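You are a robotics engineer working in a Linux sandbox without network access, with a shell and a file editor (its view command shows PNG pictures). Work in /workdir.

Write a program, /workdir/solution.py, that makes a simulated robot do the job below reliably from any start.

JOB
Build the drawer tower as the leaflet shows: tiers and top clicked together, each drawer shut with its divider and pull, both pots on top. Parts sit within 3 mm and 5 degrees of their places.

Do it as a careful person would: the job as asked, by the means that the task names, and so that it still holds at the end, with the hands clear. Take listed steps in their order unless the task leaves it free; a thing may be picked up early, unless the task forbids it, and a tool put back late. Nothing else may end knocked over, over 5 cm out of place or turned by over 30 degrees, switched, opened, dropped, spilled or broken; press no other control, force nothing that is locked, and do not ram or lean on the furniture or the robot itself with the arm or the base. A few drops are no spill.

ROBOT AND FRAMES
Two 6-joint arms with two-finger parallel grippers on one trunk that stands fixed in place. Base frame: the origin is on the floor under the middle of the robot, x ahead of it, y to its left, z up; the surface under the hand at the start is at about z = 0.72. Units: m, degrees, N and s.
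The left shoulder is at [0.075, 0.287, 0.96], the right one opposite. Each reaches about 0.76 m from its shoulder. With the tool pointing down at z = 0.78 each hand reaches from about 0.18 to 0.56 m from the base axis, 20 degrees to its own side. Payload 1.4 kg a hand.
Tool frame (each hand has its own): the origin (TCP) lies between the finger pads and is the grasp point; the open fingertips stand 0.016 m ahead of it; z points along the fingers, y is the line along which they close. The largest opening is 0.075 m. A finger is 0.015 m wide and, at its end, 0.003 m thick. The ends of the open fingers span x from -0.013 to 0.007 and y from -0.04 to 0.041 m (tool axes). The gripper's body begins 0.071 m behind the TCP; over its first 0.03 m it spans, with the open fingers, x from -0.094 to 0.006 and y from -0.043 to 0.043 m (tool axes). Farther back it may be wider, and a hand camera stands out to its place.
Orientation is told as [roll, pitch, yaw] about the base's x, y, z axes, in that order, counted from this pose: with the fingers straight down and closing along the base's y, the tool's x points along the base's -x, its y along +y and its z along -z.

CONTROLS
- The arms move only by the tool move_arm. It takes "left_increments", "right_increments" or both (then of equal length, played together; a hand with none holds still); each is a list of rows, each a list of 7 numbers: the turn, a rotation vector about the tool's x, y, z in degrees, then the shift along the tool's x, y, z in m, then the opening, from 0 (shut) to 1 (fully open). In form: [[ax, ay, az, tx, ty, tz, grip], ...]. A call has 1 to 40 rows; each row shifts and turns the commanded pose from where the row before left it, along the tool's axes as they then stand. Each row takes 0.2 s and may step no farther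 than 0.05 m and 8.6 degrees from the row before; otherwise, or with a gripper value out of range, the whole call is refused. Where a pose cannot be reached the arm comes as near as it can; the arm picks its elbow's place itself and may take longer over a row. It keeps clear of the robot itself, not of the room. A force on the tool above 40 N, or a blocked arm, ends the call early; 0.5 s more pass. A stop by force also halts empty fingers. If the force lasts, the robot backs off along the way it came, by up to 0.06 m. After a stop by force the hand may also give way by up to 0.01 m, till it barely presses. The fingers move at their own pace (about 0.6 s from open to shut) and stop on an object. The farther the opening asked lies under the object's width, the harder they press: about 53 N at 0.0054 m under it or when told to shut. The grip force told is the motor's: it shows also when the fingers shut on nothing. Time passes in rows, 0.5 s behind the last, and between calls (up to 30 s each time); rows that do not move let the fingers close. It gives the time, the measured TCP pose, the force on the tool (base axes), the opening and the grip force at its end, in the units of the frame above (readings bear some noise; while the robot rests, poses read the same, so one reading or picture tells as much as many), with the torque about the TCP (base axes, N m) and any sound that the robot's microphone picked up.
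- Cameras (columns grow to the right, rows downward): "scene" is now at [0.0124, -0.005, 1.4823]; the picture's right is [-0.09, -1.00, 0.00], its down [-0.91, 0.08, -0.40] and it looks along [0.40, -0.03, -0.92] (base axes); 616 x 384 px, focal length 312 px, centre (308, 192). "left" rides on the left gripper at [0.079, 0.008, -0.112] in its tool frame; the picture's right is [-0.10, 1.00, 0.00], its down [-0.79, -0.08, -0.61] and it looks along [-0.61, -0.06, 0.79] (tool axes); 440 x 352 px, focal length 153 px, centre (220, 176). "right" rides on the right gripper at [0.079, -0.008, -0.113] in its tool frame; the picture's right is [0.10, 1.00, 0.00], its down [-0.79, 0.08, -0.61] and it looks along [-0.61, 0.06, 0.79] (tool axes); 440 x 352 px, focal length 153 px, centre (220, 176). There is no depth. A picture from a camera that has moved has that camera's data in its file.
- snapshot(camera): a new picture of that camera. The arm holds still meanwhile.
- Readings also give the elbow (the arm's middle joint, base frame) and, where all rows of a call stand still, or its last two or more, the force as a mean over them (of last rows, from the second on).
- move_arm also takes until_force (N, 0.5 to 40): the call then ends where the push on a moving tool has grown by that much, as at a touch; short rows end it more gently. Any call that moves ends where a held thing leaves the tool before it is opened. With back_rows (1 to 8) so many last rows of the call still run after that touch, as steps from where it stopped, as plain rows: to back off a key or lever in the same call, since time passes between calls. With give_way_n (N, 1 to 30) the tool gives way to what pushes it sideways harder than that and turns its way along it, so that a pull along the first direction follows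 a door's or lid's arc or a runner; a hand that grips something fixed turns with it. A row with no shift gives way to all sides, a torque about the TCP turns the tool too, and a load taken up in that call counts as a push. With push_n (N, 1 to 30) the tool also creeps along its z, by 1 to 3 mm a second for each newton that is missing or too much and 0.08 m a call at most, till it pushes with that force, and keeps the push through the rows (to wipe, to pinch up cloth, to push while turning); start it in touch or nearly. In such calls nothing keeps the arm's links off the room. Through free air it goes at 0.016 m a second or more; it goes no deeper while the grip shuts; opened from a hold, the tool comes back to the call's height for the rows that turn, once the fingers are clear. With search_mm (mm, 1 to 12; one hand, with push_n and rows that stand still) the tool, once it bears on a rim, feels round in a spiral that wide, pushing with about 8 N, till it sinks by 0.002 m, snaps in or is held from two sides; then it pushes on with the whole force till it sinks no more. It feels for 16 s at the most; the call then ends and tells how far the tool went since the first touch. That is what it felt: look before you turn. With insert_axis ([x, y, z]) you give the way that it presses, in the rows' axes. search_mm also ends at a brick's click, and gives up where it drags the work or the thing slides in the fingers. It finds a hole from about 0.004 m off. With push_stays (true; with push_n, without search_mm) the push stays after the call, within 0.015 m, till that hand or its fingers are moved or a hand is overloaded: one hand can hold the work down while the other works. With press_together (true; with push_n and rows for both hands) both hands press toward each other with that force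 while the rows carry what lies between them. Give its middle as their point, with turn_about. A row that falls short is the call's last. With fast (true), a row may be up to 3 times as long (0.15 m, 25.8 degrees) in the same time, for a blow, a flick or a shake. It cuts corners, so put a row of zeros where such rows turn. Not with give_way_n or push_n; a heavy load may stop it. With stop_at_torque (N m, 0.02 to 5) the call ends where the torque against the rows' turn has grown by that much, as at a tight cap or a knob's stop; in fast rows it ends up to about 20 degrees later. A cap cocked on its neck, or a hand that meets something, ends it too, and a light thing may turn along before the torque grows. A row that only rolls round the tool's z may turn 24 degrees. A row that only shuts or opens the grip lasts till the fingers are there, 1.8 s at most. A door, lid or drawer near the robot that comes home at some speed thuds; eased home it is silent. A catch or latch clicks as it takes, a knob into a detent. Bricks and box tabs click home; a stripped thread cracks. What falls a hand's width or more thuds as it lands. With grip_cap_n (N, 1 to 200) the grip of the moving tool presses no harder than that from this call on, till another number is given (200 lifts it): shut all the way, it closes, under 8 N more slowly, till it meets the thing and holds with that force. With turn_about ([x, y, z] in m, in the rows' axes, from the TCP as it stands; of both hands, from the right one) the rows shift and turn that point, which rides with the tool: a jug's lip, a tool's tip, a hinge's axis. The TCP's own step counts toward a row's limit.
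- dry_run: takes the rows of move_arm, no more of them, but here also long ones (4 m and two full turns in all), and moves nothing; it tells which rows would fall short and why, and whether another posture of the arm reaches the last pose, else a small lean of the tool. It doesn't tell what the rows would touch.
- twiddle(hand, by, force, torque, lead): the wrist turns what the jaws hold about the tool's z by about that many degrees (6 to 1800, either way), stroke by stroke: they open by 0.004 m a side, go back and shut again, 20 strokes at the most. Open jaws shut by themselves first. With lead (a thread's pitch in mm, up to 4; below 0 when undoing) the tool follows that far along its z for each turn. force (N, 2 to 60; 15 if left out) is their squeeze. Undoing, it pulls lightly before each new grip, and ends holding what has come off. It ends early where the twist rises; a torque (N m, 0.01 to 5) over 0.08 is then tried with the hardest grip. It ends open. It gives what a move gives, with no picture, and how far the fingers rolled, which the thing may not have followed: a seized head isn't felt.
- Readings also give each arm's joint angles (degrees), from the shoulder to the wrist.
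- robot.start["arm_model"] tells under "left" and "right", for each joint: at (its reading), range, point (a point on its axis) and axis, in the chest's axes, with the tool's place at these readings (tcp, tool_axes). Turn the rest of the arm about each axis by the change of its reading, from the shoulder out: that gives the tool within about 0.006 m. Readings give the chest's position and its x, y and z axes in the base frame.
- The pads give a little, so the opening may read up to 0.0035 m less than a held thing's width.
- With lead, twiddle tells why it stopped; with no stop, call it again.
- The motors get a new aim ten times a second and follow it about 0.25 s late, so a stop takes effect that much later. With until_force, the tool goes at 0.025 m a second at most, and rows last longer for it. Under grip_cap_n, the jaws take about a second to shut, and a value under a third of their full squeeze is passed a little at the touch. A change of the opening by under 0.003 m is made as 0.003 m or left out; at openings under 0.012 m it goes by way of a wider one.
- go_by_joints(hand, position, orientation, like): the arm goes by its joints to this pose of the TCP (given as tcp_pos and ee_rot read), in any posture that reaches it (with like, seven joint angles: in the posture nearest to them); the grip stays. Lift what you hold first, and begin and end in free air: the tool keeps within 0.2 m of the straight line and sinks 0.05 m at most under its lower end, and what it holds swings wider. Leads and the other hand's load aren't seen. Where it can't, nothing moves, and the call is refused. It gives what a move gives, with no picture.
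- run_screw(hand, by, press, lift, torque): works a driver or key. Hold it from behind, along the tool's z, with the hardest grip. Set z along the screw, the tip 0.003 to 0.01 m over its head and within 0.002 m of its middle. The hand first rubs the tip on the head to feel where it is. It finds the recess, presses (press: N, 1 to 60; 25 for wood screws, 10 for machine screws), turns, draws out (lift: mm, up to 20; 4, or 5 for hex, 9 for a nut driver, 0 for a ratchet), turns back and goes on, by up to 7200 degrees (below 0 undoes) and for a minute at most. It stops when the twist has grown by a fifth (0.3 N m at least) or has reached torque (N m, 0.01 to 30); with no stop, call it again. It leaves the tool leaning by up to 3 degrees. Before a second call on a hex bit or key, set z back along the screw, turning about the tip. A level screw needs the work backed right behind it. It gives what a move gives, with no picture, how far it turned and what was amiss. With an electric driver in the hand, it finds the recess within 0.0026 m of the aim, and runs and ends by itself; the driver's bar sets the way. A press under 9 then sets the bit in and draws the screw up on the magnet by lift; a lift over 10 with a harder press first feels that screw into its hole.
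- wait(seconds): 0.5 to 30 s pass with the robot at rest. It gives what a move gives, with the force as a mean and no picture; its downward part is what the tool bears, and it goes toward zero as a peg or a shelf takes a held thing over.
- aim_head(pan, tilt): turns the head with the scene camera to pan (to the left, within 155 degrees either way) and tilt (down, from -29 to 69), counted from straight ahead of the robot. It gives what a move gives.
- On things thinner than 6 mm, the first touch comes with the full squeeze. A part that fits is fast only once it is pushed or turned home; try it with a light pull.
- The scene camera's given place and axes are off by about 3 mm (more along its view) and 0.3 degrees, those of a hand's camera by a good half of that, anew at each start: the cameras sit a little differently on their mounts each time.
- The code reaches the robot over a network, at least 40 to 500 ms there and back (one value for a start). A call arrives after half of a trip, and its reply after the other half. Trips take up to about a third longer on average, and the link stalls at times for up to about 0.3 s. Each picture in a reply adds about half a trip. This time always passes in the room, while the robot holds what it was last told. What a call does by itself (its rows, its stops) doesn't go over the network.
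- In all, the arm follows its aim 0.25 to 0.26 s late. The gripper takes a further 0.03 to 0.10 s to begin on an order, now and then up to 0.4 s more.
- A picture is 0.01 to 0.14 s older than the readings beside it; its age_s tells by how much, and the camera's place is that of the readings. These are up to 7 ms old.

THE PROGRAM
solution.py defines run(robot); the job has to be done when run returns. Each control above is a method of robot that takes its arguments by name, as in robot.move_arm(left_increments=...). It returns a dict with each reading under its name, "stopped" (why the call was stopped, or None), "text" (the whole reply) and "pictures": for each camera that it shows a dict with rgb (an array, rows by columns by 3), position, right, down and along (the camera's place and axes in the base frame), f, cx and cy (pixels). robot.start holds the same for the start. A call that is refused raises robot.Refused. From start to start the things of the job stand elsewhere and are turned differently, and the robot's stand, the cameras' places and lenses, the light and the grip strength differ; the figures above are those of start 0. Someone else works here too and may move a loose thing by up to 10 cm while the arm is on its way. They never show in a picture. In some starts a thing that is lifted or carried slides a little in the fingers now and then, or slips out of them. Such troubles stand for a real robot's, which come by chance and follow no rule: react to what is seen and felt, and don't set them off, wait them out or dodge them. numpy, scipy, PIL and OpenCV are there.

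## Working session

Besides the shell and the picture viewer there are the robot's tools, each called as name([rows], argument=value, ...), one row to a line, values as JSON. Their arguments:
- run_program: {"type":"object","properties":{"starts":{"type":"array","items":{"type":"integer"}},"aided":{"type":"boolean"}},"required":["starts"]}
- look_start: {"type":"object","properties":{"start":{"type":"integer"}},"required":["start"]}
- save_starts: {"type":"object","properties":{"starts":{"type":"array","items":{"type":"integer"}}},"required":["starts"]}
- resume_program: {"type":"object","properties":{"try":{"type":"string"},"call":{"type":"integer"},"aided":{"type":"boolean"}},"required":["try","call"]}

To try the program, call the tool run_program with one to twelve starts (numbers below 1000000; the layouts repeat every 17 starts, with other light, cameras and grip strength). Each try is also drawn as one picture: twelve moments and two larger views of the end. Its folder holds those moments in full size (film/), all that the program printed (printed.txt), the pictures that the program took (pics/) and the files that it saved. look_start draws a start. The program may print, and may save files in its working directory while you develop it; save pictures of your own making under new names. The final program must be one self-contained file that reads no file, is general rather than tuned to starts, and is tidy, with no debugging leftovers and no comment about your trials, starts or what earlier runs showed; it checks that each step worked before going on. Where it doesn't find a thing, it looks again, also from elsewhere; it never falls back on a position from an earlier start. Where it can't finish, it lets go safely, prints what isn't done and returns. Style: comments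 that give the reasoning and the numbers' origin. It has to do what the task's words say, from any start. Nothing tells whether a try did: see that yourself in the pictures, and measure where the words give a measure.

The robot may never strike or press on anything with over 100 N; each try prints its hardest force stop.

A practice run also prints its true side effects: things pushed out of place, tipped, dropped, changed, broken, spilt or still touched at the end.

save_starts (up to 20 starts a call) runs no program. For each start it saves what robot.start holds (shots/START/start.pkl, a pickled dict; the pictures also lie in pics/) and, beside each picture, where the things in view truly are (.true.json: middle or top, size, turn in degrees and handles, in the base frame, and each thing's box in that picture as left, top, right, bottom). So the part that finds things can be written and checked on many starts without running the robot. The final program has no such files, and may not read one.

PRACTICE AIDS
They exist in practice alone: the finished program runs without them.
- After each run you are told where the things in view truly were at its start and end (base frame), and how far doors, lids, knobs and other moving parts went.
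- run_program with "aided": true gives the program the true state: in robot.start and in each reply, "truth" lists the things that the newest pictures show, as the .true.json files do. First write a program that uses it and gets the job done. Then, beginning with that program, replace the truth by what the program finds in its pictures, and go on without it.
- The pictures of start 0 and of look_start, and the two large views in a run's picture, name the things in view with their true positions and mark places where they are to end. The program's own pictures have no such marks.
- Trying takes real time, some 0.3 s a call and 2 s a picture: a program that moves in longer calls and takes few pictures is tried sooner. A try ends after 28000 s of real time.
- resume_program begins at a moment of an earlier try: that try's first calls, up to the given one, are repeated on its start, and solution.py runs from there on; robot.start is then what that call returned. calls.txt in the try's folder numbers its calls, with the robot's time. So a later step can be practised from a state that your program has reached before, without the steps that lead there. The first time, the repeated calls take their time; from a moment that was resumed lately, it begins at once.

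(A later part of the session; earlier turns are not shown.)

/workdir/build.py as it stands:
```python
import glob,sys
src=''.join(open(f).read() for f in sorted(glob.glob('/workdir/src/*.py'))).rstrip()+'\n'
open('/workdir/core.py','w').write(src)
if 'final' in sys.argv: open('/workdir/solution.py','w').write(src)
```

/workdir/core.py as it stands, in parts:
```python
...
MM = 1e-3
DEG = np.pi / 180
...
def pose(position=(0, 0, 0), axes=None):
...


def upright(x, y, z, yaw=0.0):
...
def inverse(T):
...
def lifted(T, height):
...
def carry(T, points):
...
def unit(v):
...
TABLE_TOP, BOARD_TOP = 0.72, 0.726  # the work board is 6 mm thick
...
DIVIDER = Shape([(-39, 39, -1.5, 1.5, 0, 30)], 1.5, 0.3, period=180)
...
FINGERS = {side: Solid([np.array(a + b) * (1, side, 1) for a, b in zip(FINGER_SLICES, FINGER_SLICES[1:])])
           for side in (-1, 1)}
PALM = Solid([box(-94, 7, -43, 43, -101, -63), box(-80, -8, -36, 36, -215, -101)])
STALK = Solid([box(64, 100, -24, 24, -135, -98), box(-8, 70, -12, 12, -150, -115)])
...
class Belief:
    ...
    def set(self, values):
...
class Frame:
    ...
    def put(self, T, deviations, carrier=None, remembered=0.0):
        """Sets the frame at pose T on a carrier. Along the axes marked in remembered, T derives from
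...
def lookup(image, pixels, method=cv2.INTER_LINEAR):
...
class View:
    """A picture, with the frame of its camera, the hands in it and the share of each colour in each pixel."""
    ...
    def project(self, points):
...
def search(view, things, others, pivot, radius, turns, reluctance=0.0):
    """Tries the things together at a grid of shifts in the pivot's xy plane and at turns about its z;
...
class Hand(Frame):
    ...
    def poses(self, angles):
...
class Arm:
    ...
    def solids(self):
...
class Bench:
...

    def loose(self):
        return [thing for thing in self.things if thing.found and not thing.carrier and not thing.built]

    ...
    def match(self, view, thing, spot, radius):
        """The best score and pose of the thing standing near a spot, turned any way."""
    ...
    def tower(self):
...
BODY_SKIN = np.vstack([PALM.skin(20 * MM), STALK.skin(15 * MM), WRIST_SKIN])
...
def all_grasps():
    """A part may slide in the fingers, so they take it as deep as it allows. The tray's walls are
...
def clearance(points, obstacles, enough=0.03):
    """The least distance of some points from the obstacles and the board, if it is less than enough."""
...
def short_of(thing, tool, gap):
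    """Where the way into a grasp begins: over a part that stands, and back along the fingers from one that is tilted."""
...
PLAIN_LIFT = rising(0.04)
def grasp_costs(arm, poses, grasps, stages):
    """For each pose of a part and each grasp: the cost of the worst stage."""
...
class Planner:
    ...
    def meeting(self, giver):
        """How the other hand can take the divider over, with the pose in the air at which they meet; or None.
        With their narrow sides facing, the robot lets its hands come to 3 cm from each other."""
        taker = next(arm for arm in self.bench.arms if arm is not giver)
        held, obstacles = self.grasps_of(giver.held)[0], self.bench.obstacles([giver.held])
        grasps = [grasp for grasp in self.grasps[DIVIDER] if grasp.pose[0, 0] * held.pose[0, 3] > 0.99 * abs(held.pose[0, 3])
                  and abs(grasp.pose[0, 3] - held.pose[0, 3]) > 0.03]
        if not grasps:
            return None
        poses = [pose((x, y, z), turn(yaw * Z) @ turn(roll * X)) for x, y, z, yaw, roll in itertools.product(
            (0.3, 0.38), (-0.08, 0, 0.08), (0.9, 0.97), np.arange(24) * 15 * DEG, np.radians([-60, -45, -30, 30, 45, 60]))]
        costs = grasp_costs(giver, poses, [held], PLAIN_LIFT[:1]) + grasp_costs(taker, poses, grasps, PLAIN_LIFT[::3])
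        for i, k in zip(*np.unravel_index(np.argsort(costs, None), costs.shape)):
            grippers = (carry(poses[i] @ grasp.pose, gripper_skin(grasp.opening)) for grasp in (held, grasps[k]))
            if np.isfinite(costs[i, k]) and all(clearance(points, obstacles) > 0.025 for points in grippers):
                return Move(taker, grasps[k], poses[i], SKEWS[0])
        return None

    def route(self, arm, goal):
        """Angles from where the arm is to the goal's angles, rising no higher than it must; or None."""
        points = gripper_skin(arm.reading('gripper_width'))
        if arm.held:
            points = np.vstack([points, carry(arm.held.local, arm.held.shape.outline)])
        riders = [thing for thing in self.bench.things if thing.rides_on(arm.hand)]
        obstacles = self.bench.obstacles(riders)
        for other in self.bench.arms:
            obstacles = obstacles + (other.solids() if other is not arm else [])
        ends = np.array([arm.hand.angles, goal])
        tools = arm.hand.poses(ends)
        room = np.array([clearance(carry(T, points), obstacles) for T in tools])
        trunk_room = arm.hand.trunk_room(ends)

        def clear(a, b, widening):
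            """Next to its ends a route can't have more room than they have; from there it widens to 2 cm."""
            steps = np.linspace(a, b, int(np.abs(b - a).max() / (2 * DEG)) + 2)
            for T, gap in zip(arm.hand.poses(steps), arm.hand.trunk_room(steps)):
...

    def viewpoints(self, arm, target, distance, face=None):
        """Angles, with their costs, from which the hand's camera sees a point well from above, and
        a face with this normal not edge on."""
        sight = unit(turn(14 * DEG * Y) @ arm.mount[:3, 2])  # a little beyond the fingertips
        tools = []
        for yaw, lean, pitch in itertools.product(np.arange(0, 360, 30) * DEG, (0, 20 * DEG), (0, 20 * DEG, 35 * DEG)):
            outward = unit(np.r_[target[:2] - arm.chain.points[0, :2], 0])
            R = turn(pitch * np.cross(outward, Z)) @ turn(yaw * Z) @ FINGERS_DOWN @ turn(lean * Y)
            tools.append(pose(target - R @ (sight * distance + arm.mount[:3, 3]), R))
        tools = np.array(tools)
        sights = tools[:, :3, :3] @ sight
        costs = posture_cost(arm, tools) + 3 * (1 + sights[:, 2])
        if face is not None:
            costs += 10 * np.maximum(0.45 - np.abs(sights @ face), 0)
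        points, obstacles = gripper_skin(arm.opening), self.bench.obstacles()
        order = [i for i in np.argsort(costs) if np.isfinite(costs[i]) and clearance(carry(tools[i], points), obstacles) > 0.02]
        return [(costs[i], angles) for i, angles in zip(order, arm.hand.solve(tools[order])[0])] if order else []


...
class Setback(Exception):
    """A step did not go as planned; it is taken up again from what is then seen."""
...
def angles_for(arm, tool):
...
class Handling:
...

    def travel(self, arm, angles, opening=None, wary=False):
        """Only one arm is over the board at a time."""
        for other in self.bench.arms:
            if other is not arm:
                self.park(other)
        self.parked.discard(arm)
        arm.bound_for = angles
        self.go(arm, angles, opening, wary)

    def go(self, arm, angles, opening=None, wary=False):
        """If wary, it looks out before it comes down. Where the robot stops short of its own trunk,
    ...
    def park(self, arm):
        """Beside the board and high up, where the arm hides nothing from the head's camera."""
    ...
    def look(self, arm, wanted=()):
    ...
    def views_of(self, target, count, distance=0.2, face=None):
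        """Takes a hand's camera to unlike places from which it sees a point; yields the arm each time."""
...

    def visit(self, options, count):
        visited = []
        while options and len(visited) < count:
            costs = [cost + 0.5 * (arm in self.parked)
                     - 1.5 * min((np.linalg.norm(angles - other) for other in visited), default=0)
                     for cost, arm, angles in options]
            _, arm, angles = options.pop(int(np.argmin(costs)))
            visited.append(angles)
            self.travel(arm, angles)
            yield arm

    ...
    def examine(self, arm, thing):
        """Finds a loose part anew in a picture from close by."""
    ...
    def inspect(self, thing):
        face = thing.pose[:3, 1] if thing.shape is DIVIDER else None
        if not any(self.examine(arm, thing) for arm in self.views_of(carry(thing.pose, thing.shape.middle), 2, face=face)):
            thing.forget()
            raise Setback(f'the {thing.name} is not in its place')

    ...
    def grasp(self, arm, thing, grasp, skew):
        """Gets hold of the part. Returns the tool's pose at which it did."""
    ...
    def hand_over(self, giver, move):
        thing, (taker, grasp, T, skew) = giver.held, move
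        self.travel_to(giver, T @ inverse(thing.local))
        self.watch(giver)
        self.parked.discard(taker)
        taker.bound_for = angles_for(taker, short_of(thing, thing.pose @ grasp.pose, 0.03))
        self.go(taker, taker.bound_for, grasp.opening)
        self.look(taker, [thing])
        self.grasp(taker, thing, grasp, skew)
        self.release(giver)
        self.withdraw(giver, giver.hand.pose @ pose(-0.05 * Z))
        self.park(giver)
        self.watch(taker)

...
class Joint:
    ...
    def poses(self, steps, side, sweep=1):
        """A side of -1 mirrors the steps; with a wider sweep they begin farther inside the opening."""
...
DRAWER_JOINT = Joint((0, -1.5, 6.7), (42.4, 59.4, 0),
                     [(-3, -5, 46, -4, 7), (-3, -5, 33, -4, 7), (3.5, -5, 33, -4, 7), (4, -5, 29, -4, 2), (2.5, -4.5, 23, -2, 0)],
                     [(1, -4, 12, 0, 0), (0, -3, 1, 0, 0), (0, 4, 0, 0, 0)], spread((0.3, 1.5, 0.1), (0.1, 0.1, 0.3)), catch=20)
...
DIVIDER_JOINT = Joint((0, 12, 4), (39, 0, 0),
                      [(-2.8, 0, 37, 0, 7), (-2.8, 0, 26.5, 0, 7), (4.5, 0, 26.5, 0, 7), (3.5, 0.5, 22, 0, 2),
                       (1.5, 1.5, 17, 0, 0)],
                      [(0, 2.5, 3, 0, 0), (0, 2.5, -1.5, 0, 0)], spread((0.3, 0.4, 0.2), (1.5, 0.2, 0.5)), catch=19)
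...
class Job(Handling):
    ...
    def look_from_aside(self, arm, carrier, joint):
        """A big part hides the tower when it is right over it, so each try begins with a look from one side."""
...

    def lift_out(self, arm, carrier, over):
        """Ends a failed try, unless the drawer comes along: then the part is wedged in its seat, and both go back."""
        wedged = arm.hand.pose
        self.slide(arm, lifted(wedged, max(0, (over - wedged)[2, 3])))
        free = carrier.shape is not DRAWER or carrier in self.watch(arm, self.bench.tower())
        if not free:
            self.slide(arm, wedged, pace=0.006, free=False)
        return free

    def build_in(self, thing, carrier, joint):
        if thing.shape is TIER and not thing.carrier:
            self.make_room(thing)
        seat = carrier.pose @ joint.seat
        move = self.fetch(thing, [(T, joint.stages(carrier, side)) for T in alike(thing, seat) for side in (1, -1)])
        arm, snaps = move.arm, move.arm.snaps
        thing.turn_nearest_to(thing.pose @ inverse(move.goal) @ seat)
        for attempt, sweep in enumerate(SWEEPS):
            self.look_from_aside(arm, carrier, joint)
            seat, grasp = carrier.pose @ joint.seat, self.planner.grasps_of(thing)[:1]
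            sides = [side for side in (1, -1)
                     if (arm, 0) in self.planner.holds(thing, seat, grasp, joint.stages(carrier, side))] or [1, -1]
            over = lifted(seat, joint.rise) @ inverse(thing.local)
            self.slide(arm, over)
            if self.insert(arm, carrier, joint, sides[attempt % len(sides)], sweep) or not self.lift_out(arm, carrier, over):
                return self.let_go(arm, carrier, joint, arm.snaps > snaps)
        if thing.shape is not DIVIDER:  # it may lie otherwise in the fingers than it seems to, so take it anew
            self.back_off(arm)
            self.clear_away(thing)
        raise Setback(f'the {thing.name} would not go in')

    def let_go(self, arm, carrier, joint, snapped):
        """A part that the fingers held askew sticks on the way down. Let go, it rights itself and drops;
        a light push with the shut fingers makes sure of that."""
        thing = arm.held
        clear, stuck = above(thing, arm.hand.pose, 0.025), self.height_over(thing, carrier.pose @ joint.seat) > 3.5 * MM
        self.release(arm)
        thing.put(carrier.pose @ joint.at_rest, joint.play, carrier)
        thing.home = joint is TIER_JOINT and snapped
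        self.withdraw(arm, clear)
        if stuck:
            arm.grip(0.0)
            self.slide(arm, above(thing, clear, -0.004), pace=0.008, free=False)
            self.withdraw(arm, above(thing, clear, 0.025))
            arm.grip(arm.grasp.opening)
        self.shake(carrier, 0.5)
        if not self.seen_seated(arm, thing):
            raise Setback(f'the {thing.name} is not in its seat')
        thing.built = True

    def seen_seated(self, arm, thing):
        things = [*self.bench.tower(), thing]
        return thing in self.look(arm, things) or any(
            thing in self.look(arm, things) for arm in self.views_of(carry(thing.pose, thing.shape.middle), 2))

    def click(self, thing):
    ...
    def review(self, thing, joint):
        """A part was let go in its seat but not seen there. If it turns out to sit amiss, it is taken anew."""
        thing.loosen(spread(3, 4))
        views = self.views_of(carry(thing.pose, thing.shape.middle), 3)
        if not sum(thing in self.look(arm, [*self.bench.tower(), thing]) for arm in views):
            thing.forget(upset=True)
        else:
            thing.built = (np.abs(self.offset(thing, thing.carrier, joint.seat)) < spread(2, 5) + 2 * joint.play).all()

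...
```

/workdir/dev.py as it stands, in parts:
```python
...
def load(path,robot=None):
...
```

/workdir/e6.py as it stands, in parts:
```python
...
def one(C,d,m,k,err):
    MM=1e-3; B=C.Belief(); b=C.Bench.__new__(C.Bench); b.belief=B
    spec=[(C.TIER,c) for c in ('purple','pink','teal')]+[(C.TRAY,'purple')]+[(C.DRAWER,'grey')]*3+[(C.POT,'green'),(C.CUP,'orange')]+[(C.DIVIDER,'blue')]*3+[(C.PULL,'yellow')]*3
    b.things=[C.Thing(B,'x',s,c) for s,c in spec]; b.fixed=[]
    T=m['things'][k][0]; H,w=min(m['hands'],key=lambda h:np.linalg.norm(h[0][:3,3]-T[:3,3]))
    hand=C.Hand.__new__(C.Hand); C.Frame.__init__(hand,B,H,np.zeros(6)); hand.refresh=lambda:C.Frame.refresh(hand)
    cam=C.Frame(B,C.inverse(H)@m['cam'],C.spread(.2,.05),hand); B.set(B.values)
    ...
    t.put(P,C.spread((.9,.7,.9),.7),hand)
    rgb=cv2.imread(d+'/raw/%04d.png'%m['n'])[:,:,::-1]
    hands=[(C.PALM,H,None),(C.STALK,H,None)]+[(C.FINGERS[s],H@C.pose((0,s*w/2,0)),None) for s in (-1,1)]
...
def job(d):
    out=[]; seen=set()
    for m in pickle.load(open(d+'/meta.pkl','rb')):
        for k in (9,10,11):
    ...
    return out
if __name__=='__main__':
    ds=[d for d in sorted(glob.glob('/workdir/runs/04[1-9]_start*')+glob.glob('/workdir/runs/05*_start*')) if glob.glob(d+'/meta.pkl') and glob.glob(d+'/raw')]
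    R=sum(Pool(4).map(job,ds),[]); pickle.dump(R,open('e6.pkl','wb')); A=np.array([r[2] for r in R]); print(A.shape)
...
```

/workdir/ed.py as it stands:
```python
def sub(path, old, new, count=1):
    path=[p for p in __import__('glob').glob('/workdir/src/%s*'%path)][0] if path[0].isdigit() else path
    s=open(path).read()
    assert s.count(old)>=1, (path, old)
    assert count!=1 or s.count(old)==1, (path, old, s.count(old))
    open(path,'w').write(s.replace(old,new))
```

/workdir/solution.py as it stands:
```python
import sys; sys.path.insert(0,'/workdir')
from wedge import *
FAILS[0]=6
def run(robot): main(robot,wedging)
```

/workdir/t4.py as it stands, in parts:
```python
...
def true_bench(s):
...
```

```bash
cd /workdir; for s in 16 13 2 7 11 5; do echo "## $s"; grep -E 'DROP-like|insert divider|WEDGED|SETBACK|built divider|JUMP divider|LOCATE|DONE' runs/060_start$s/log.txt | sed -E 's/ (teal|pink|purple)_tier:[0-9./]*//g; s/ (drawer|top_tray):[0-9./]*//g; s/  */ /g' | cut -c1-125 | head -34; done
```

```text
## 16
DROP-like: belief off by -6.2 deg 0.4 mm
 insert divider 1 OK [ 1.9 0.5 14.7 -0.1 -1. 0.1] true [ 0. 0.7 15.5 0. ] tilt 5
 built divider [-0. 0.3 -0. 0.2 0. 0.1] true [0. 0.7 0.5 0. ] tilt 0
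DROP-like: belief off by -6.9 deg -0.9 mm
 insert divider 1 OK [ 1.8 0.6 17.6 0.4 -0.9 0.1] true [ 0. 0.7 17.5 0. ] tilt 6
 built divider [ 0. 0.4 -0. 0.8 0. 0. ] true [ 0. 0.7 -0.5 0. ] tilt 0
DROP-like: belief off by 7.7 deg -2.3 mm
 insert divider 1 FAILED [ 5.5 1.2 25.5 0.7 -1.2 -0.2] true [ 9.2 1.4 27.5 0. ] tilt 9
 insert divider -1 FAILED [-3.4 0.2 22.9 0.4 -0.6 0.3] true [-0.7 0. 25.5 1. ] tilt 8
 insert divider 2 FAILED [ 5.4 0.4 25.3 0.6 -1.1 -0.1] true [ 8.5 0.7 27.5 0. ] tilt 9
 insert divider -2 FAILED [-2.8 0.4 22.4 0. -1.1 0.3] true [ 0.7 0. 23.5 1. ] tilt 9
 insert divider 1 FAILED [ 6.5 0.8 25.2 0.8 -1.3 -0.2] true [ 9.9 0.7 27.5 0. ] tilt 9
SETBACK n=465 the divider would not go in ['advance', 'build_in']
 insert divider 1 FAILED [ 3.1 0.3 22.6 0.3 0.9 -0. ] true [-0.7 0. 24.5 0. ] tilt 9
 insert divider -1 FAILED [-5.1 -0.5 25.2 0.2 1.2 0.3] true [-8.5 -0.7 27.5 1. ] tilt 9
 insert divider 2 FAILED [ 4.3 0.8 19.1 0.1 0.5 -0.5] true [ 0.7 0. 21.5 0. ] tilt 8
!! WEDGED
 built divider [-0. 0.5 0. -1.6 0. -0.7] true [-1.4 0.7 14.5 0. ] tilt 26
DONE
## 13
SETBACK n=42 the pen cup has been moved ['advance', 'set_base', 'clear_away', 'fetch', 'take', 'travel_to', 'travel', 'go', '
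DROP-like: belief off by -7.3 deg 0.9 mm
 insert divider 1 FAILED [ 3.4 0.1 19.1 -0.2 -1. -0.3] true [ 0.7 0. 19.5 -1. ] tilt 6
!! WEDGED
 built divider [ 0. 0.1 -0. 0. 0. 0.1] true [-0. 0.7 0.5 0. ] tilt 0
DROP-like: belief off by 6.6 deg 1.2 mm
 insert divider 1 FAILED [ 3.9 3. 25.7 0.6 -0.9 -0.1] true [ 2.1 2.8 25.5 0. ] tilt 8
 insert divider -1 FAILED [ 0.2 0.2 20.2 -0.2 -1. -0.2] true [-1.4 0.7 20.5 0. ] tilt 8
SETBACK n=292 the tower is not in its place ['advance', 'build_in', 'look_from_aside']
 insert divider 1 FAILED [-2. 2.8 47.6 1.7 5. -0.6] true [ 0.4 2.9 29.5 1. ] tilt 9
 insert divider -1 OK [-1.5 -2.2 6.5 -0.7 -0.5 -2.1] true [ 0.1 11.3 6.5 -2. ] tilt 4
SETBACK n=330 the divider is not in its seat ['advance', 'build_in', 'let_go']
 LOCATE n=348 divider views 4 found True fallen True tilt 85 true tilt 90 z 57 err [-6. 1. 2.]
 look 351 0.2s divider:103/0.98/0.98 JUMP divider [-3.3 5. 8.6 1.3 0.7 -0.1]
SETBACK n=357 the fingers missed the divider ['advance', 'rescue', 'fetch', 'take', 'grasp']
 LOCATE n=368 divider views 4 found True fallen True tilt 87 true tilt 90 z 57 err [-4. -2. 1.]
 look 381 0.2s divider:113/0.74/0.63 JUMP divider [-6.6 -0.9 5.6 -0.1 10.4 -1.1]
 look 384 0.2s divider:114/0.70/0.66 JUMP divider [-2.6 0.2 2.1 -0.2 0.4 -0.1]
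SETBACK n=384 something has been put where the divider was to go ['advance', 'rescue', 'put_down']
 LOCATE n=405 divider views 4 found True fallen False tilt 0 true tilt 0 z 15 err [-65. 428. 0.]
SETBACK n=405 the divider is not in its place ['advance', 'build_in', 'fetch', 'take', 'inspect']
 LOCATE n=416 divider views 4 found False fallen False tilt 0 true tilt 0 z 15 err [-68. 420. 0.]
 LOCATE n=423 divider views 4 found False fallen False tilt 0 true tilt 90 z 5 err [-213. -36. 10.]
 LOCATE n=431 divider views 4 found False fallen False tilt 0 true tilt 90 z 5 err [-13. -20. 10.]
 LOCATE n=437 divider views 4 found False fallen False tilt 0 true tilt 90 z 5 err [11. 16. 10.]
 LOCATE n=445 divider views 4 found False fallen False tilt 0 true tilt 0 z 15 err [ 4. -48. -0.]
 LOCATE n=451 divider views 4 found False fallen False tilt 0 true tilt 0 z 15 err [-12. 32. 0.]
 LOCATE n=460 divider views 4 found False fallen False tilt 0 true tilt 0 z 15 err [-78. 436. 3.]
 LOCATE n=466 divider views 4 found False fallen False tilt 0 true tilt 0 z 15 err [-56. 415. 14.]
 LOCATE n=477 divider views 4 found False fallen False tilt 0 true tilt 90 z 5 err [ 3. 8. 10.]
 LOCATE n=483 divider views 4 found True fallen True tilt 49 true tilt 90 z 5 err [-9. -5. 20.]
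 insert divider 1 FAILED [-3.4 4.4 25.2 0.9 -0.3 0.5] true ?
!! WEDGED
SETBACK n=517 the divider is not in its seat ['advance', 'build_in', 'let_go']
## 2
DROP-like: belief off by -6.8 deg 0.4 mm
 insert divider 1 OK [ 1.5 0.6 17.2 0.3 -0.8 0. ] true [ 0.9 0. 18.5 -1. ] tilt 6
 built divider [-0. 0.3 0. 0.2 0. -0.2] true [0.9 0. 0.5 0. ] tilt 0
DROP-like: belief off by -6.6 deg 1.0 mm
 insert divider 1 OK [ 1.6 0.3 18. 0.4 -0.4 -0.4] true [ 0.7 0. 18.5 0. ] tilt 6
 built divider [-0. -0.1 0. 0.9 -0. 0.1] true [ 0. -0.7 -0.5 0. ] tilt 0
DROP-like: belief off by -6.8 deg -2.1 mm
 insert divider 1 OK [-0.3 0.6 15.4 0.6 -0.8 0. ] true [ 1.6 0.7 18.5 0. ] tilt 6
 built divider [-0. 0.3 0. 0.6 0. 0.2] true [ 0.9 0. -0.5 0. ] tilt 0
DONE
## 7
DROP-like: belief off by 8.0 deg -0.9 mm
 insert divider 1 FAILED [ 3.1 5. 25.3 0.8 -0.8 -0.2] true [ 4.2 5. 27.5 0. ] tilt 9
 insert divider -1 FAILED [-2.4 -0.2 19.8 -0.2 -0.6 0. ] true [-1.4 -0.7 22.5 1. ] tilt 9
SETBACK n=168 the tower is not in its place ['advance', 'build_in', 'look_from_aside']
 insert divider 1 FAILED [-3.5 0.9 36.1 0.3 1.5 -0.2] true [-11.8 4.9 18.5 4. ] tilt 10
!! WEDGED
SETBACK n=196 the divider is not in its seat ['advance', 'build_in', 'let_go']
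 LOCATE n=214 divider views 4 found True fallen True tilt 89 true tilt 91 z 41 err [-3. -1. -0.]
 look 217 0.2s divider:144/0.99/0.99 JUMP divider [-0.2 0.6 0.5 -2.6 -1.8 0.1]
 insert divider 1 FAILED [-7.4 0.4 31.1 0.1 1.7 0.2] true [-15.3 3.9 12.5 4. ] tilt 178
!! WEDGED
 built divider [0. 0. 0. 2. 0. 0.9] true ?
SETBACK n=277 a straight move fell short ['advance', 'build_in', 'insert', 'settle', 'slide']
SETBACK n=299 a straight move fell short ['advance', 'build_in', 'insert', 'settle', 'slide']
SETBACK n=319 a straight move fell short ['advance', 'build_in', 'insert', 'slide']
SETBACK n=365 a straight move fell short ['advance', 'build_in', 'slide']
SETBACK n=371 the tower is not in its place ['advance', 'build_in', 'look_from_aside']
SETBACK n=388 the tower is not in its place ['advance', 'build_in', 'look_from_aside']
UNDONE ['the pink tier is not built in', 'the teal tier is not built in', 'the top tray is not built in', 'the drawer is not 
## 11
DROP-like: belief off by 5.5 deg 2.5 mm
 insert divider 1 FAILED [ 4.5 1.2 24.9 0.3 -1. -0.4] true [ 2.1 1.4 27.5 0. ] tilt 6
 insert divider -1 OK [ 0.8 0.4 15.6 -0.3 -0.3 -0.4] true [-0.5 0. 18.5 0. ] tilt 6
 built divider [-0. 0. 0. -0. 0. 0.] true [ 0.2 -0.7 0.5 0. ] tilt 0
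DROP-like: belief off by 6.1 deg 1.8 mm
 insert divider 1 FAILED [ 3.1 4.5 25. 0.9 -0.7 -0.5] true [ 2.8 3.6 27.5 0. ] tilt 7
 insert divider -1 OK [-1. 0.2 16.3 -0. -0.5 -0.1] true [-0.7 0. 19.5 1. ] tilt 7
 built divider [ 0. 0.2 0. -1.7 0. -0.1] true [-0.7 1.4 18.5 1. ] tilt 8
DROP-like: belief off by 6.3 deg 2.0 mm
 insert divider 1 FAILED [ 3.5 0.5 26.1 0.3 -0.8 -0.2] true [ 2.8 0.7 26.5 0. ] tilt 7
 insert divider -1 OK [-0.6 0.7 18.3 0.3 -0.3 -0.2] true [-0.7 0. 19.5 0. ] tilt 7
 built divider [ 0. 0.4 -0. 0.4 0. 0.3] true [ 0. 0.7 -0.5 0. ] tilt 0
DONE
## 5
DROP-like: belief off by -7.9 deg -2.0 mm
 insert divider 1 FAILED [ 1.4 0.4 18.4 0.1 -1. -0. ] true [ 0.9 0. 19.5 0. ] tilt 7
 insert divider -1 FAILED [-2.3 5.2 25.6 -0.3 -0.3 -0.3] true [-2.5 5. 26.5 0. ] tilt 7
 insert divider 2 OK [ 0.8 0.3 17.7 0.3 -0.9 0.2] true [ 0.2 0.7 19.5 0. ] tilt 6
 built divider [ 0. 0.2 -0. 1.1 0. 0.5] true [0.9 0. 0.5 0. ] tilt 0
DROP-like: belief off by 8.0 deg -1.3 mm
 insert divider 1 FAILED [ 7.1 1.4 25.7 0.2 -1.8 -0.6] true [10.8 1.2 27.5 0. ] tilt 10
 insert divider -1 FAILED [-2.2 0.4 22.7 0.2 -1.1 0.3] true [ 0.2 0.7 23.5 1. ] tilt 9
 insert divider 2 FAILED [ 5.4 1.2 25.5 0.3 -1.3 -0.6] true [ 8. 1.3 27.5 0. ] tilt 9
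 insert divider -2 FAILED [-2.3 0.8 22.8 0.2 -0.7 -0.1] true [ 0.2 0.7 23.5 1. ] tilt 9
 insert divider 1 FAILED [ 7.8 0.6 25.7 0.3 -1.5 -0.3] true [11.5 0.5 27.5 0. ] tilt 10
SETBACK n=321 the divider would not go in ['advance', 'build_in']
 insert divider 1 FAILED [ 1.3 0.1 22.5 -0.1 1.6 -0.2] true [-1.2 0.8 23.5 0. ] tilt 10
 insert divider -1 FAILED [-1.4 1.6 25.2 0.4 1. -0. ] true [-4.7 1.5 26.5 0. ] tilt 9
 insert divider 2 FAILED [ 2.4 0.3 23.4 0.1 1. -0.1] true [-0.5 0. 23.5 0. ] tilt 9
 insert divider -2 FAILED [ 1.5 -0.3 24.2 0.2 0.3 -0. ] true [-1.9 0.1 25.5 0. ] tilt 8
 insert divider 1 FAILED [ 1.6 0.1 24.1 0.1 1. -0.1] true [-1.2 0.8 23.5 0. ] tilt 9
SETBACK n=374 the divider would not go in ['advance', 'build_in']
 insert divider 1 FAILED [-0.7 1.5 24.7 0.4 -0.6 0.4] true [ 3.1 2.1 25.5 1. ] tilt 9
 insert divider -1 FAILED [-1.1 0.4 22.6 -0.2 -2.4 0.5] true [ 1.6 0.7 22.5 1. ] tilt 11
 insert divider 2 FAILED [-1.3 0.5 24.6 0. -0.3 -0.3] true [ 1.6 0.7 25.5 0. ] tilt 8
 insert divider -2 FAILED [-0.5 0.4 23.5 -0.4 -1.4 0.3] true [ 2.4 1.4 23.5 1. ] tilt 9
 insert divider 1 FAILED [-1.6 0.6 24.5 0.4 -0.5 0.2] true [ 2.4 1.4 25.5 1. ] tilt 8
SETBACK n=426 the divider would not go in ['advance', 'build_in']
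 insert divider 1 FAILED [ 4.2 0.1 21.2 -0.2 0.2 -0.2] true [ 0.9 0. 21.5 0. ] tilt 8
 insert divider -1 FAILED [-5.6 2. 26.5 0.6 1.3 0.1] true [-9. 1.6 27.5 1. ] tilt 9
 insert divider 2 FAILED [ 1.7 -0.1 24.2 0.2 1. 0.3] true [-1.9 0.1 23.5 1. ] tilt 9
 insert divider -2 FAILED [ 1.4 0.8 25. 0.3 0.1 0.1] true [-2.6 0.8 25.5 0. ] tilt 8
 insert divider 1 FAILED [ 2.3 -0.2 24.4 -0. 1.3 0.1] true [-0.5 0. 24.5 0. ] tilt 9
SETBACK n=480 the divider would not go in ['advance', 'build_in']
 insert divider 1 FAILED [-1.3 1.3 25.8 0.4 -0.1 0.1] true [ 2.4 1.4 25.5 0. ] tilt 8
 insert divider -1 FAILED [-1.6 0.4 24.1 0.2 -1.5 0.1] true [ 0.9 1.4 23.5 0. ] tilt 10
 insert divider 2 FAILED [-1.2 3.5 25.7 0.9 0. -0.1] true [ 3.1 3.5 25.5 0. ] tilt 8
 insert divider -2 FAILED [-1.1 0.4 23.5 -0.2 -2.2 0.9] true [ 1.6 0.7 22.5 1. ] tilt 10
```

```bash
cd /workdir; python3 - <<'F'
import glob,re,collections,numpy as np
rows=[];J=collections.defaultdict(list);N=collections.Counter()
for f in sorted(glob.glob('runs/0[345]*_start*/log.txt')):
    held=None; first=False
    for l in open(f):
        m=re.match(r' grasp (\S+)',l)
        if m: held=m.group(1); first=True; N[held.replace('purple_','').replace('pink_','').replace('teal_','')]+=1
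        if l.startswith((' built',' put_down','SETBACK',' insert')) and not l.startswith(' put_down'):
            m=re.match(r' insert divider \S+ (\w+) \[(.*?)\] true \[(.*?)\] tilt (\d+)',l)
            if m and first:
                b=np.array(m.group(2).split(),float); t=np.array(m.group(3).split(),float); tl=int(m.group(4)); tl=min(tl,180-tl)
                rows.append((f[5:-8],m.group(1),t[0]-b[0],t[2]-b[2],tl))
            held=None; first=False
        if held and 'JUMP '+held in l:
            v=np.array(re.search('JUMP '+held+r' \[(.*?)\]',l).group(1).split(),float); J[held.replace('purple_','').replace('pink_','').replace('teal_','')].append((f[5:-8],np.linalg.norm(v[:3]).round(1),np.linalg.norm(v[3:]).round(1)))
print(len(rows)); print([(a,b,round(x,1),round(z,1),t) for a,b,x,z,t in rows if abs(x)>3 or abs(z)>3.5 or t>2])
for k,v in J.items(): print(k,N[k],len(v),[(float(a),float(b)) for _,a,b in v][:40])
F
```

```text
226
[('040_start236', 'FAILED', np.float64(0.8), np.float64(1.0), 4), ('040_start238', 'FAILED', np.float64(1.9), np.float64(1.8), 3), ('040_start244', 'FAILED', np.float64(5.6), np.float64(0.8), 1), ('041_start236', 'OK', np.float64(4.0), np.float64(0.4), 1), ('041_start236', 'OK', np.float64(0.3), np.float64(3.6), 1), ('048_start8', 'FAILED', np.float64(-3.4), np.float64(-2.0), 5), ('059_start13', 'FAILED', np.float64(-4.5), np.float64(-0.5), 6)]
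tier 287 16 [(1.4, 3.6), (3.0, 0.2), (9.4, 6.5), (4.2, 0.6), (4.8, 0.3), (3.1, 0.1), (3.7, 2.0), (4.2, 1.8), (7.4, 2.5), (3.7, 2.1), (4.9, 5.5), (2.8, 0.2), (3.4, 2.0), (0.9, 3.2), (2.8, 2.0), (5.4, 4.0)]
drawer 456 20 [(3.4, 1.0), (3.2, 0.5), (3.2, 0.5), (4.0, 0.4), (5.2, 6.1), (9.3, 7.8), (5.8, 5.3), (4.3, 0.6), (7.5, 7.8), (6.2, 1.3), (4.4, 6.1), (3.8, 1.6), (2.0, 3.1), (3.7, 3.4), (14.1, 8.6), (8.1, 7.8), (9.3, 6.1), (2.1, 2.9), (3.8, 3.9), (2.7, 2.8)]
top_tray 112 5 [(2.6, 1.2), (3.4, 2.7), (1.4, 3.7), (5.5, 0.2), (3.6, 0.7)]
clip_pot 114 28 [(0.4, 3.2), (3.7, 5.2), (1.2, 4.1), (1.0, 3.1), (0.9, 4.0), (2.9, 4.2), (0.6, 3.8), (0.3, 3.8), (1.6, 5.1), (2.2, 4.2), (1.8, 6.6), (0.2, 3.2), (1.1, 3.7), (2.0, 3.1), (1.4, 3.5), (4.0, 3.6), (3.1, 8.5), (3.1, 1.4), (1.5, 5.9), (1.5, 5.5), (1.6, 5.2), (1.0, 3.5), (2.8, 4.1), (4.0, 0.5), (4.0, 2.0), (2.9, 1.3), (2.8, 0.3), (3.7, 4.6)]
pull 296 12 [(0.8, 5.0), (0.2, 3.6), (0.6, 6.4), (3.2, 0.5), (2.1, 12.3), (0.4, 3.7), (2.4, 5.9), (0.2, 5.9), (6.6, 10.1), (4.1, 0.5), (1.7, 12.7), (1.6, 13.5)]
pen_cup 80 4 [(1.5, 3.5), (4.2, 1.6), (0.9, 3.7), (2.6, 2.7)]
divider 283 6 [(3.1, 0.6), (2.8, 0.7), (2.8, 0.5), (2.8, 4.8), (0.5, 2.8), (3.0, 5.4)]
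```

```bash
cd /workdir; python3 - <<'F'
from ed import sub
sub('70','''    def travel(self, arm, angles, opening=None, wary=False):
        """Only one arm is over the board at a time."""
        for other in self.bench.arms:
            if other is not arm:
                self.park(other)
''','''    def travel(self, arm, angles, opening=None, wary=False, alone=True):
        """As a rule, only one arm is over the board at a time."""
        if alone:
            self.park(self.bench.other(arm))
''')
sub('70','''        self.parked.discard(taker)
        taker.bound_for = angles_for(taker, short_of(thing, thing.pose @ grasp.pose, 0.03))
        self.go(taker, taker.bound_for, grasp.opening)
''','''        self.travel(taker, angles_for(taker, short_of(thing, thing.pose @ grasp.pose, 0.03)), grasp.opening, alone=False)
''')
sub('70','''    def visit(self, options, count):''','''    def views_round(self, thing, count):
        face = thing.pose[:3, 1] if thing.shape is DIVIDER else None
        return self.views_of(carry(thing.pose, thing.shape.middle), count, face=face)

    def visit(self, options, count):''')
sub('70','''        face = thing.pose[:3, 1] if thing.shape is DIVIDER else None
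        if not any(self.examine(arm, thing) for arm in self.views_of(carry(thing.pose, thing.shape.middle), 2, face=face)):
''','''        if not any(self.examine(arm, thing) for arm in self.views_round(thing, 2)):
''')
sub('50','''    def loose(self):''','''    def other(self, arm):
        return self.arms[arm is self.arms[0]]

    def loose(self):''')
sub('60','''        taker = next(arm for arm in self.bench.arms if arm is not giver)
''','''        taker = self.bench.other(giver)
''')
sub('60','''        obstacles = self.bench.obstacles(riders)
        for other in self.bench.arms:
            obstacles = obstacles + (other.solids() if other is not arm else [])
''','''        obstacles = self.bench.obstacles(riders) + self.bench.other(arm).solids()
''')
sub('60','''    def viewpoints(self, arm, target, distance, face=None):
        """Angles, with their costs, from which the hand's camera sees a point well from above, and
        a face with this normal not edge on."""''','''    def viewpoints(self, arm, target, distance, face=None, slant=27 * DEG):
        """Angles, with their costs, from which the hand's camera sees a point well from above, and
        a face with this normal by at least the slant from edge on."""''')
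sub('60','''np.maximum(0.45 - np.abs(sights @ face), 0)''','''np.maximum(np.sin(slant) - np.abs(sights @ face), 0)''')
sub('80','''    def lift_out(self''','''    def look_at_face(self, holder):
        """A hand sees the divider that it holds edge on, and can't tell whether it has slid; the other hand can."""
        thing, arm = holder.held, self.bench.other(holder)
        views = self.planner.viewpoints(arm, carry(thing.pose, thing.shape.middle), 0.25, thing.pose[:3, 1], 45 * DEG)
        apart = [angles for _, angles in views if clearance(carry(arm.hand.poses(angles), BODY_SKIN), holder.solids(), 1) > 0.08]
        for angles in apart[:3]:
            with contextlib.suppress(Setback):
                self.travel(arm, angles, alone=False)
                if thing in self.look(arm, [*self.bench.tower(), thing]):
                    break
        self.park(arm)

    def lift_out(self''')
sub('80','''            self.look_from_aside(arm, carrier, joint)
''','''            self.look_from_aside(arm, carrier, joint)
            if thing.shape is DIVIDER:
                self.look_at_face(arm)
''')
sub('80','''        if not self.seen_seated(arm, thing):
            raise Setback(f'the {thing.name} is not in its seat')
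        thing.built = True

    def seen_seated(self, arm, thing):
        things = [*self.bench.tower(), thing]
        return thing in self.look(arm, things) or any(
            thing in self.look(arm, things) for arm in self.views_of(carry(thing.pose, thing.shape.middle), 2))
''','''        # Edge on, a divider that is still stuck would look no different.
        viewers = itertools.chain([] if stuck and thing.shape is DIVIDER else [arm], self.views_round(thing, 2))
        if not any(thing in self.look(viewer, [*self.bench.tower(), thing]) for viewer in viewers):
            raise Setback(f'the {thing.name} is not in its seat')
        thing.built = True
''')
sub('80','''        views = self.views_of(carry(thing.pose, thing.shape.middle), 3)
        if not sum(thing in self.look(arm, [*self.bench.tower(), thing]) for arm in views):''','''        if not sum(thing in self.look(arm, [*self.bench.tower(), thing]) for arm in self.views_round(thing, 3)):''')
F
python3 build.py
cat > e7.py <<'F'
from t4 import *
import time
np.set_printoptions(precision=2,suppress=True)
b=true_bench(0); P=Planner(b)
for t in b.things: t.found=False
for site in [(.34,-.02),(.39,-.02),(.3,.03),(.45,-.08),(.52,0),(.34,-.1)]:
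  for lvl in (0,2):
    for hi in (1,0):
        T=upright(*site,BOARD_TOP+lvl*.044,-45*DEG); b.tiers[0].put(T,np.zeros(6)); b.tiers[0].found=True
        D=lifted(T@DRAWER_JOINT.seat@DIVIDER_JOINT.seat,.057); d=b.dividers[0]; d.put(D,np.zeros(6))
        holder=b.arms[hi]; arm=b.other(holder); gs=P.grasps[DIVIDER]
        c=grasp_costs(holder,[D],gs,PLAIN_LIFT[:1])[0]
        if not np.isfinite(c.min()): print(site,lvl,holder.side,'no hold'); continue
        H=D@gs[c.argmin()].pose; sol=[(PALM,H,None),(STALK,H,None)]+[(FINGERS[s],H,None) for s in (-1,1)]
        v=P.viewpoints(arm,carry(D,DIVIDER.middle),.25,D[:3,1],45*DEG); out=[]
        for cost,a in v:
            Tt=arm.hand.poses(a); cl=clearance(carry(Tt,BODY_SKIN),sol,1); s=unit(carry(D,DIVIDER.middle)-(Tt@arm.mount)[:3,3])
            if cl>.08: out.append('c%.1f cl%.2f face%.2f z%.2f'%(cost,cl,s@D[:3,1],s[2]))
        print(site,lvl,holder.side,len(v),len(out),out[:3])
F
python3 e7.py
```

```text
(0.34, -0.02) 0 right 42 0 []
(0.34, -0.02) 0 left 41 0 []
(0.34, -0.02) 2 right 28 0 []
(0.34, -0.02) 2 left 28 0 []
(0.39, -0.02) 0 right 35 0 []
(0.39, -0.02) 0 left 41 0 []
(0.39, -0.02) 2 right 28 0 []
(0.39, -0.02) 2 left 28 0 []
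(0.3, 0.03) 0 right 44 0 []
(0.3, 0.03) 0 left 45 0 []
(0.3, 0.03) 2 right 33 0 []
(0.3, 0.03) 2 left 32 0 []
(0.45, -0.08) 0 right 28 0 []
(0.45, -0.08) 0 left 36 0 []
(0.45, -0.08) 2 right 24 0 []
(0.45, -0.08) 2 left 29 0 []
(0.52, 0) 0 right no hold
(0.52, 0) 0 left 25 0 []
(0.52, 0) 2 right no hold
(0.52, 0) 2 left 18 0 []
(0.34, -0.1) 0 right 31 0 []
(0.34, -0.1) 0 left 46 0 []
(0.34, -0.1) 2 right 29 0 []
(0.34, -0.1) 2 left 33 0 []
```

```bash
cd /workdir; sed -i 's/if cl>.08: out/if cl>CL: out/; s/,.25,D/,DI,D/; s/^np.set_p/CL,DI=map(float,sys.argv[1:3]); np.set_p/; s/for site in .*/for site in [(.34,-.02),(.39,-.02),(.45,-.08)]:/' e7.py; python3 e7.py -1 .25; python3 e7.py .04 .25;  python3 e7.py .06 .3
```

```text
(0.34, -0.02) 0 right 42 42 ['c3.4 cl-0.02 face-0.41 z-0.84', 'c3.5 cl-0.03 face0.40 z-0.92', 'c3.5 cl-0.02 face-0.38 z-0.91']
(0.34, -0.02) 0 left 41 41 ['c1.0 cl-0.03 face0.69 z-0.72', 'c1.2 cl0.00 face0.72 z-0.61', 'c1.3 cl-0.03 face0.66 z-0.73']
(0.34, -0.02) 2 right 28 28 ['c3.4 cl-0.02 face-0.41 z-0.84', 'c3.5 cl-0.02 face-0.38 z-0.91', 'c3.6 cl-0.03 face-0.39 z-0.83']
(0.34, -0.02) 2 left 28 28 ['c1.0 cl-0.03 face0.69 z-0.72', 'c1.2 cl-0.00 face0.72 z-0.61', 'c1.3 cl-0.03 face0.66 z-0.73']
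(0.39, -0.02) 0 right 35 35 ['c3.3 cl-0.03 face0.41 z-0.87', 'c3.6 cl-0.01 face0.42 z-0.77', 'c3.6 cl-0.02 face-0.39 z-0.85']
(0.39, -0.02) 0 left 41 41 ['c1.0 cl-0.03 face0.69 z-0.72', 'c1.1 cl0.01 face0.72 z-0.63', 'c1.3 cl-0.03 face0.66 z-0.74']
(0.39, -0.02) 2 right 28 28 ['c3.3 cl-0.02 face0.41 z-0.87', 'c3.6 cl-0.03 face0.42 z-0.77', 'c3.6 cl-0.03 face-0.39 z-0.85']
(0.39, -0.02) 2 left 28 28 ['c1.0 cl-0.03 face0.69 z-0.72', 'c1.1 cl-0.01 face0.72 z-0.63', 'c1.3 cl-0.03 face0.66 z-0.74']
(0.45, -0.08) 0 right 28 28 ['c3.4 cl-0.03 face0.41 z-0.87', 'c3.6 cl-0.01 face0.42 z-0.77', 'c3.6 cl-0.02 face-0.39 z-0.85']
(0.45, -0.08) 0 left 36 36 ['c1.0 cl-0.01 face0.72 z-0.67', 'c1.1 cl-0.02 face0.68 z-0.72', 'c1.3 cl-0.03 face0.65 z-0.75']
(0.45, -0.08) 2 right 24 24 ['c3.4 cl-0.02 face0.41 z-0.87', 'c3.6 cl-0.03 face0.42 z-0.77', 'c3.9 cl-0.02 face0.38 z-0.80']
(0.45, -0.08) 2 left 29 29 ['c1.0 cl-0.01 face0.72 z-0.67', 'c1.1 cl-0.02 face0.68 z-0.72', 'c1.3 cl-0.03 face0.65 z-0.75']
(0.34, -0.02) 0 right 42 0 []
(0.34, -0.02) 0 left 41 0 []
(0.34, -0.02) 2 right 28 0 []
(0.34, -0.02) 2 left 28 0 []
(0.39, -0.02) 0 right 35 0 []
(0.39, -0.02) 0 left 41 1 ['c2.4 cl0.04 face0.51 z-0.86']
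(0.39, -0.02) 2 right 28 0 []
(0.39, -0.02) 2 left 28 0 []
(0.45, -0.08) 0 right 28 0 []
(0.45, -0.08) 0 left 36 1 ['c2.4 cl0.05 face0.55 z-0.80']
(0.45, -0.08) 2 right 24 0 []
(0.45, -0.08) 2 left 29 1 ['c2.4 cl0.05 face0.55 z-0.80']
(0.34, -0.02) 0 right 32 0 []
(0.34, -0.02) 0 left 39 1 ['c1.6 cl0.07 face0.61 z-0.79']
(0.34, -0.02) 2 right 27 0 []
(0.34, -0.02) 2 left 28 1 ['c1.6 cl0.06 face0.61 z-0.79']
(0.39, -0.02) 0 right 30 0 []
(0.39, -0.02) 0 left 32 1 ['c1.7 cl0.07 face0.60 z-0.79']
(0.39, -0.02) 2 right 26 0 []
(0.39, -0.02) 2 left 27 1 ['c1.7 cl0.06 face0.60 z-0.79']
(0.45, -0.08) 0 right 28 0 []
(0.45, -0.08) 0 left 31 2 ['c1.9 cl0.06 face0.58 z-0.78', 'c2.3 cl0.08 face0.55 z-0.80']
(0.45, -0.08) 2 right 20 0 []
(0.45, -0.08) 2 left 27 2 ['c1.9 cl0.06 face0.58 z-0.78', 'c2.3 cl0.08 face0.55 z-0.80']
```

```bash
cd /workdir; cat > e8.py <<'F'
from dev import *
GR=all_grasps()[DIVIDER]; out=[]
for d in sorted(glob.glob('/workdir/runs/04[1-9]_start*')+glob.glob('/workdir/runs/05*_start*')):
    if not (glob.glob(d+'/meta.pkl') and glob.glob(d+'/raw')): continue
    seen=set()
    for m in pickle.load(open(d+'/meta.pkl','rb')):
        for k in (9,10,11):
            if m['things'][k][2] and k not in seen and np.linalg.norm(m['things'][k][0][:2,3]-m['things'][0][0][:2,3])<.05 and m['f']<250:
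                seen.add(k); T=m['things'][k][0]
                rgb=cv2.imread(d+'/raw/%04d.png'%m['n'])[:,:,::-1]
                v=View(dict(rgb=rgb,f=m['f'],cx=m['centre'][0]+.5,cy=m['centre'][1]+.5),SimpleNamespace(pose=m['cam']),[])
                e=np.sign(carry(inverse(T),v.eye)[0]); c,b,far=v.project(carry(T,np.array([(e*39,0,30),(e*39,0,0),(-e*39,0,30)])*MM))
                u=unit(b-c); n=np.array([-u[1],u[0]]); s=np.arange(-12,30,.25); w=np.arange(-5,5,.25)
                im=lookup(v.rgb,c+s[:,None,None]*u+w[None,:,None]*n,cv2.INTER_CUBIC).clip(0,255).astype(np.uint8)[:,:,::-1].copy()
                im[48,:6]=(0,255,255); im[int(48+4*np.linalg.norm(b-c)),:6]=(0,255,255); out.append(im)
out=out[::2][:72]
cv2.imwrite('v/a.png',np.vstack([np.hstack(out[i:i+36]) for i in (0,36)]).repeat(1,0))
F
python3 e8.py
```

```text
Traceback (most recent call last):
  File "/workdir/e8.py", line 15, in <module>
    im[48,:6]=(0,255,255); im[int(48+4*np.linalg.norm(b-c)),:6]=(0,255,255); out.append(im)
                           ~~^^^^^^^^^^^^^^^^^^^^^^^^^^^^^^^^^^
IndexError: index 220 is out of bounds for axis 0 with size 168
```

View /workdir/v/a.png

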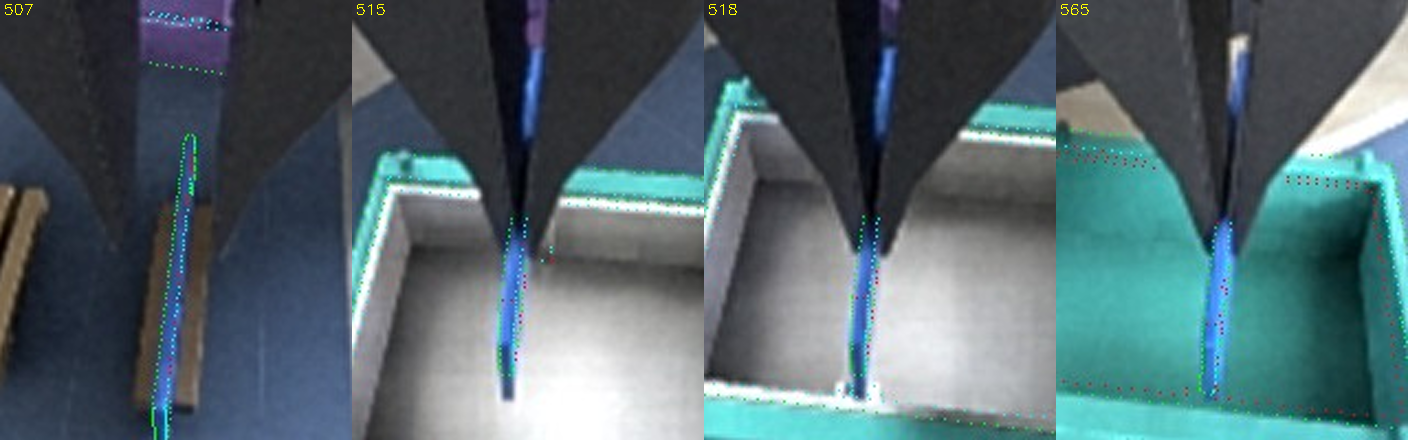

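```bash
cd /workdir; sed -i 's/^                u=unit(b-c);/                if np.linalg.norm(b-c)>25: continue\n                u=unit(b-c);/' e8.py; python3 e8.py
```

```text
(no output)
```

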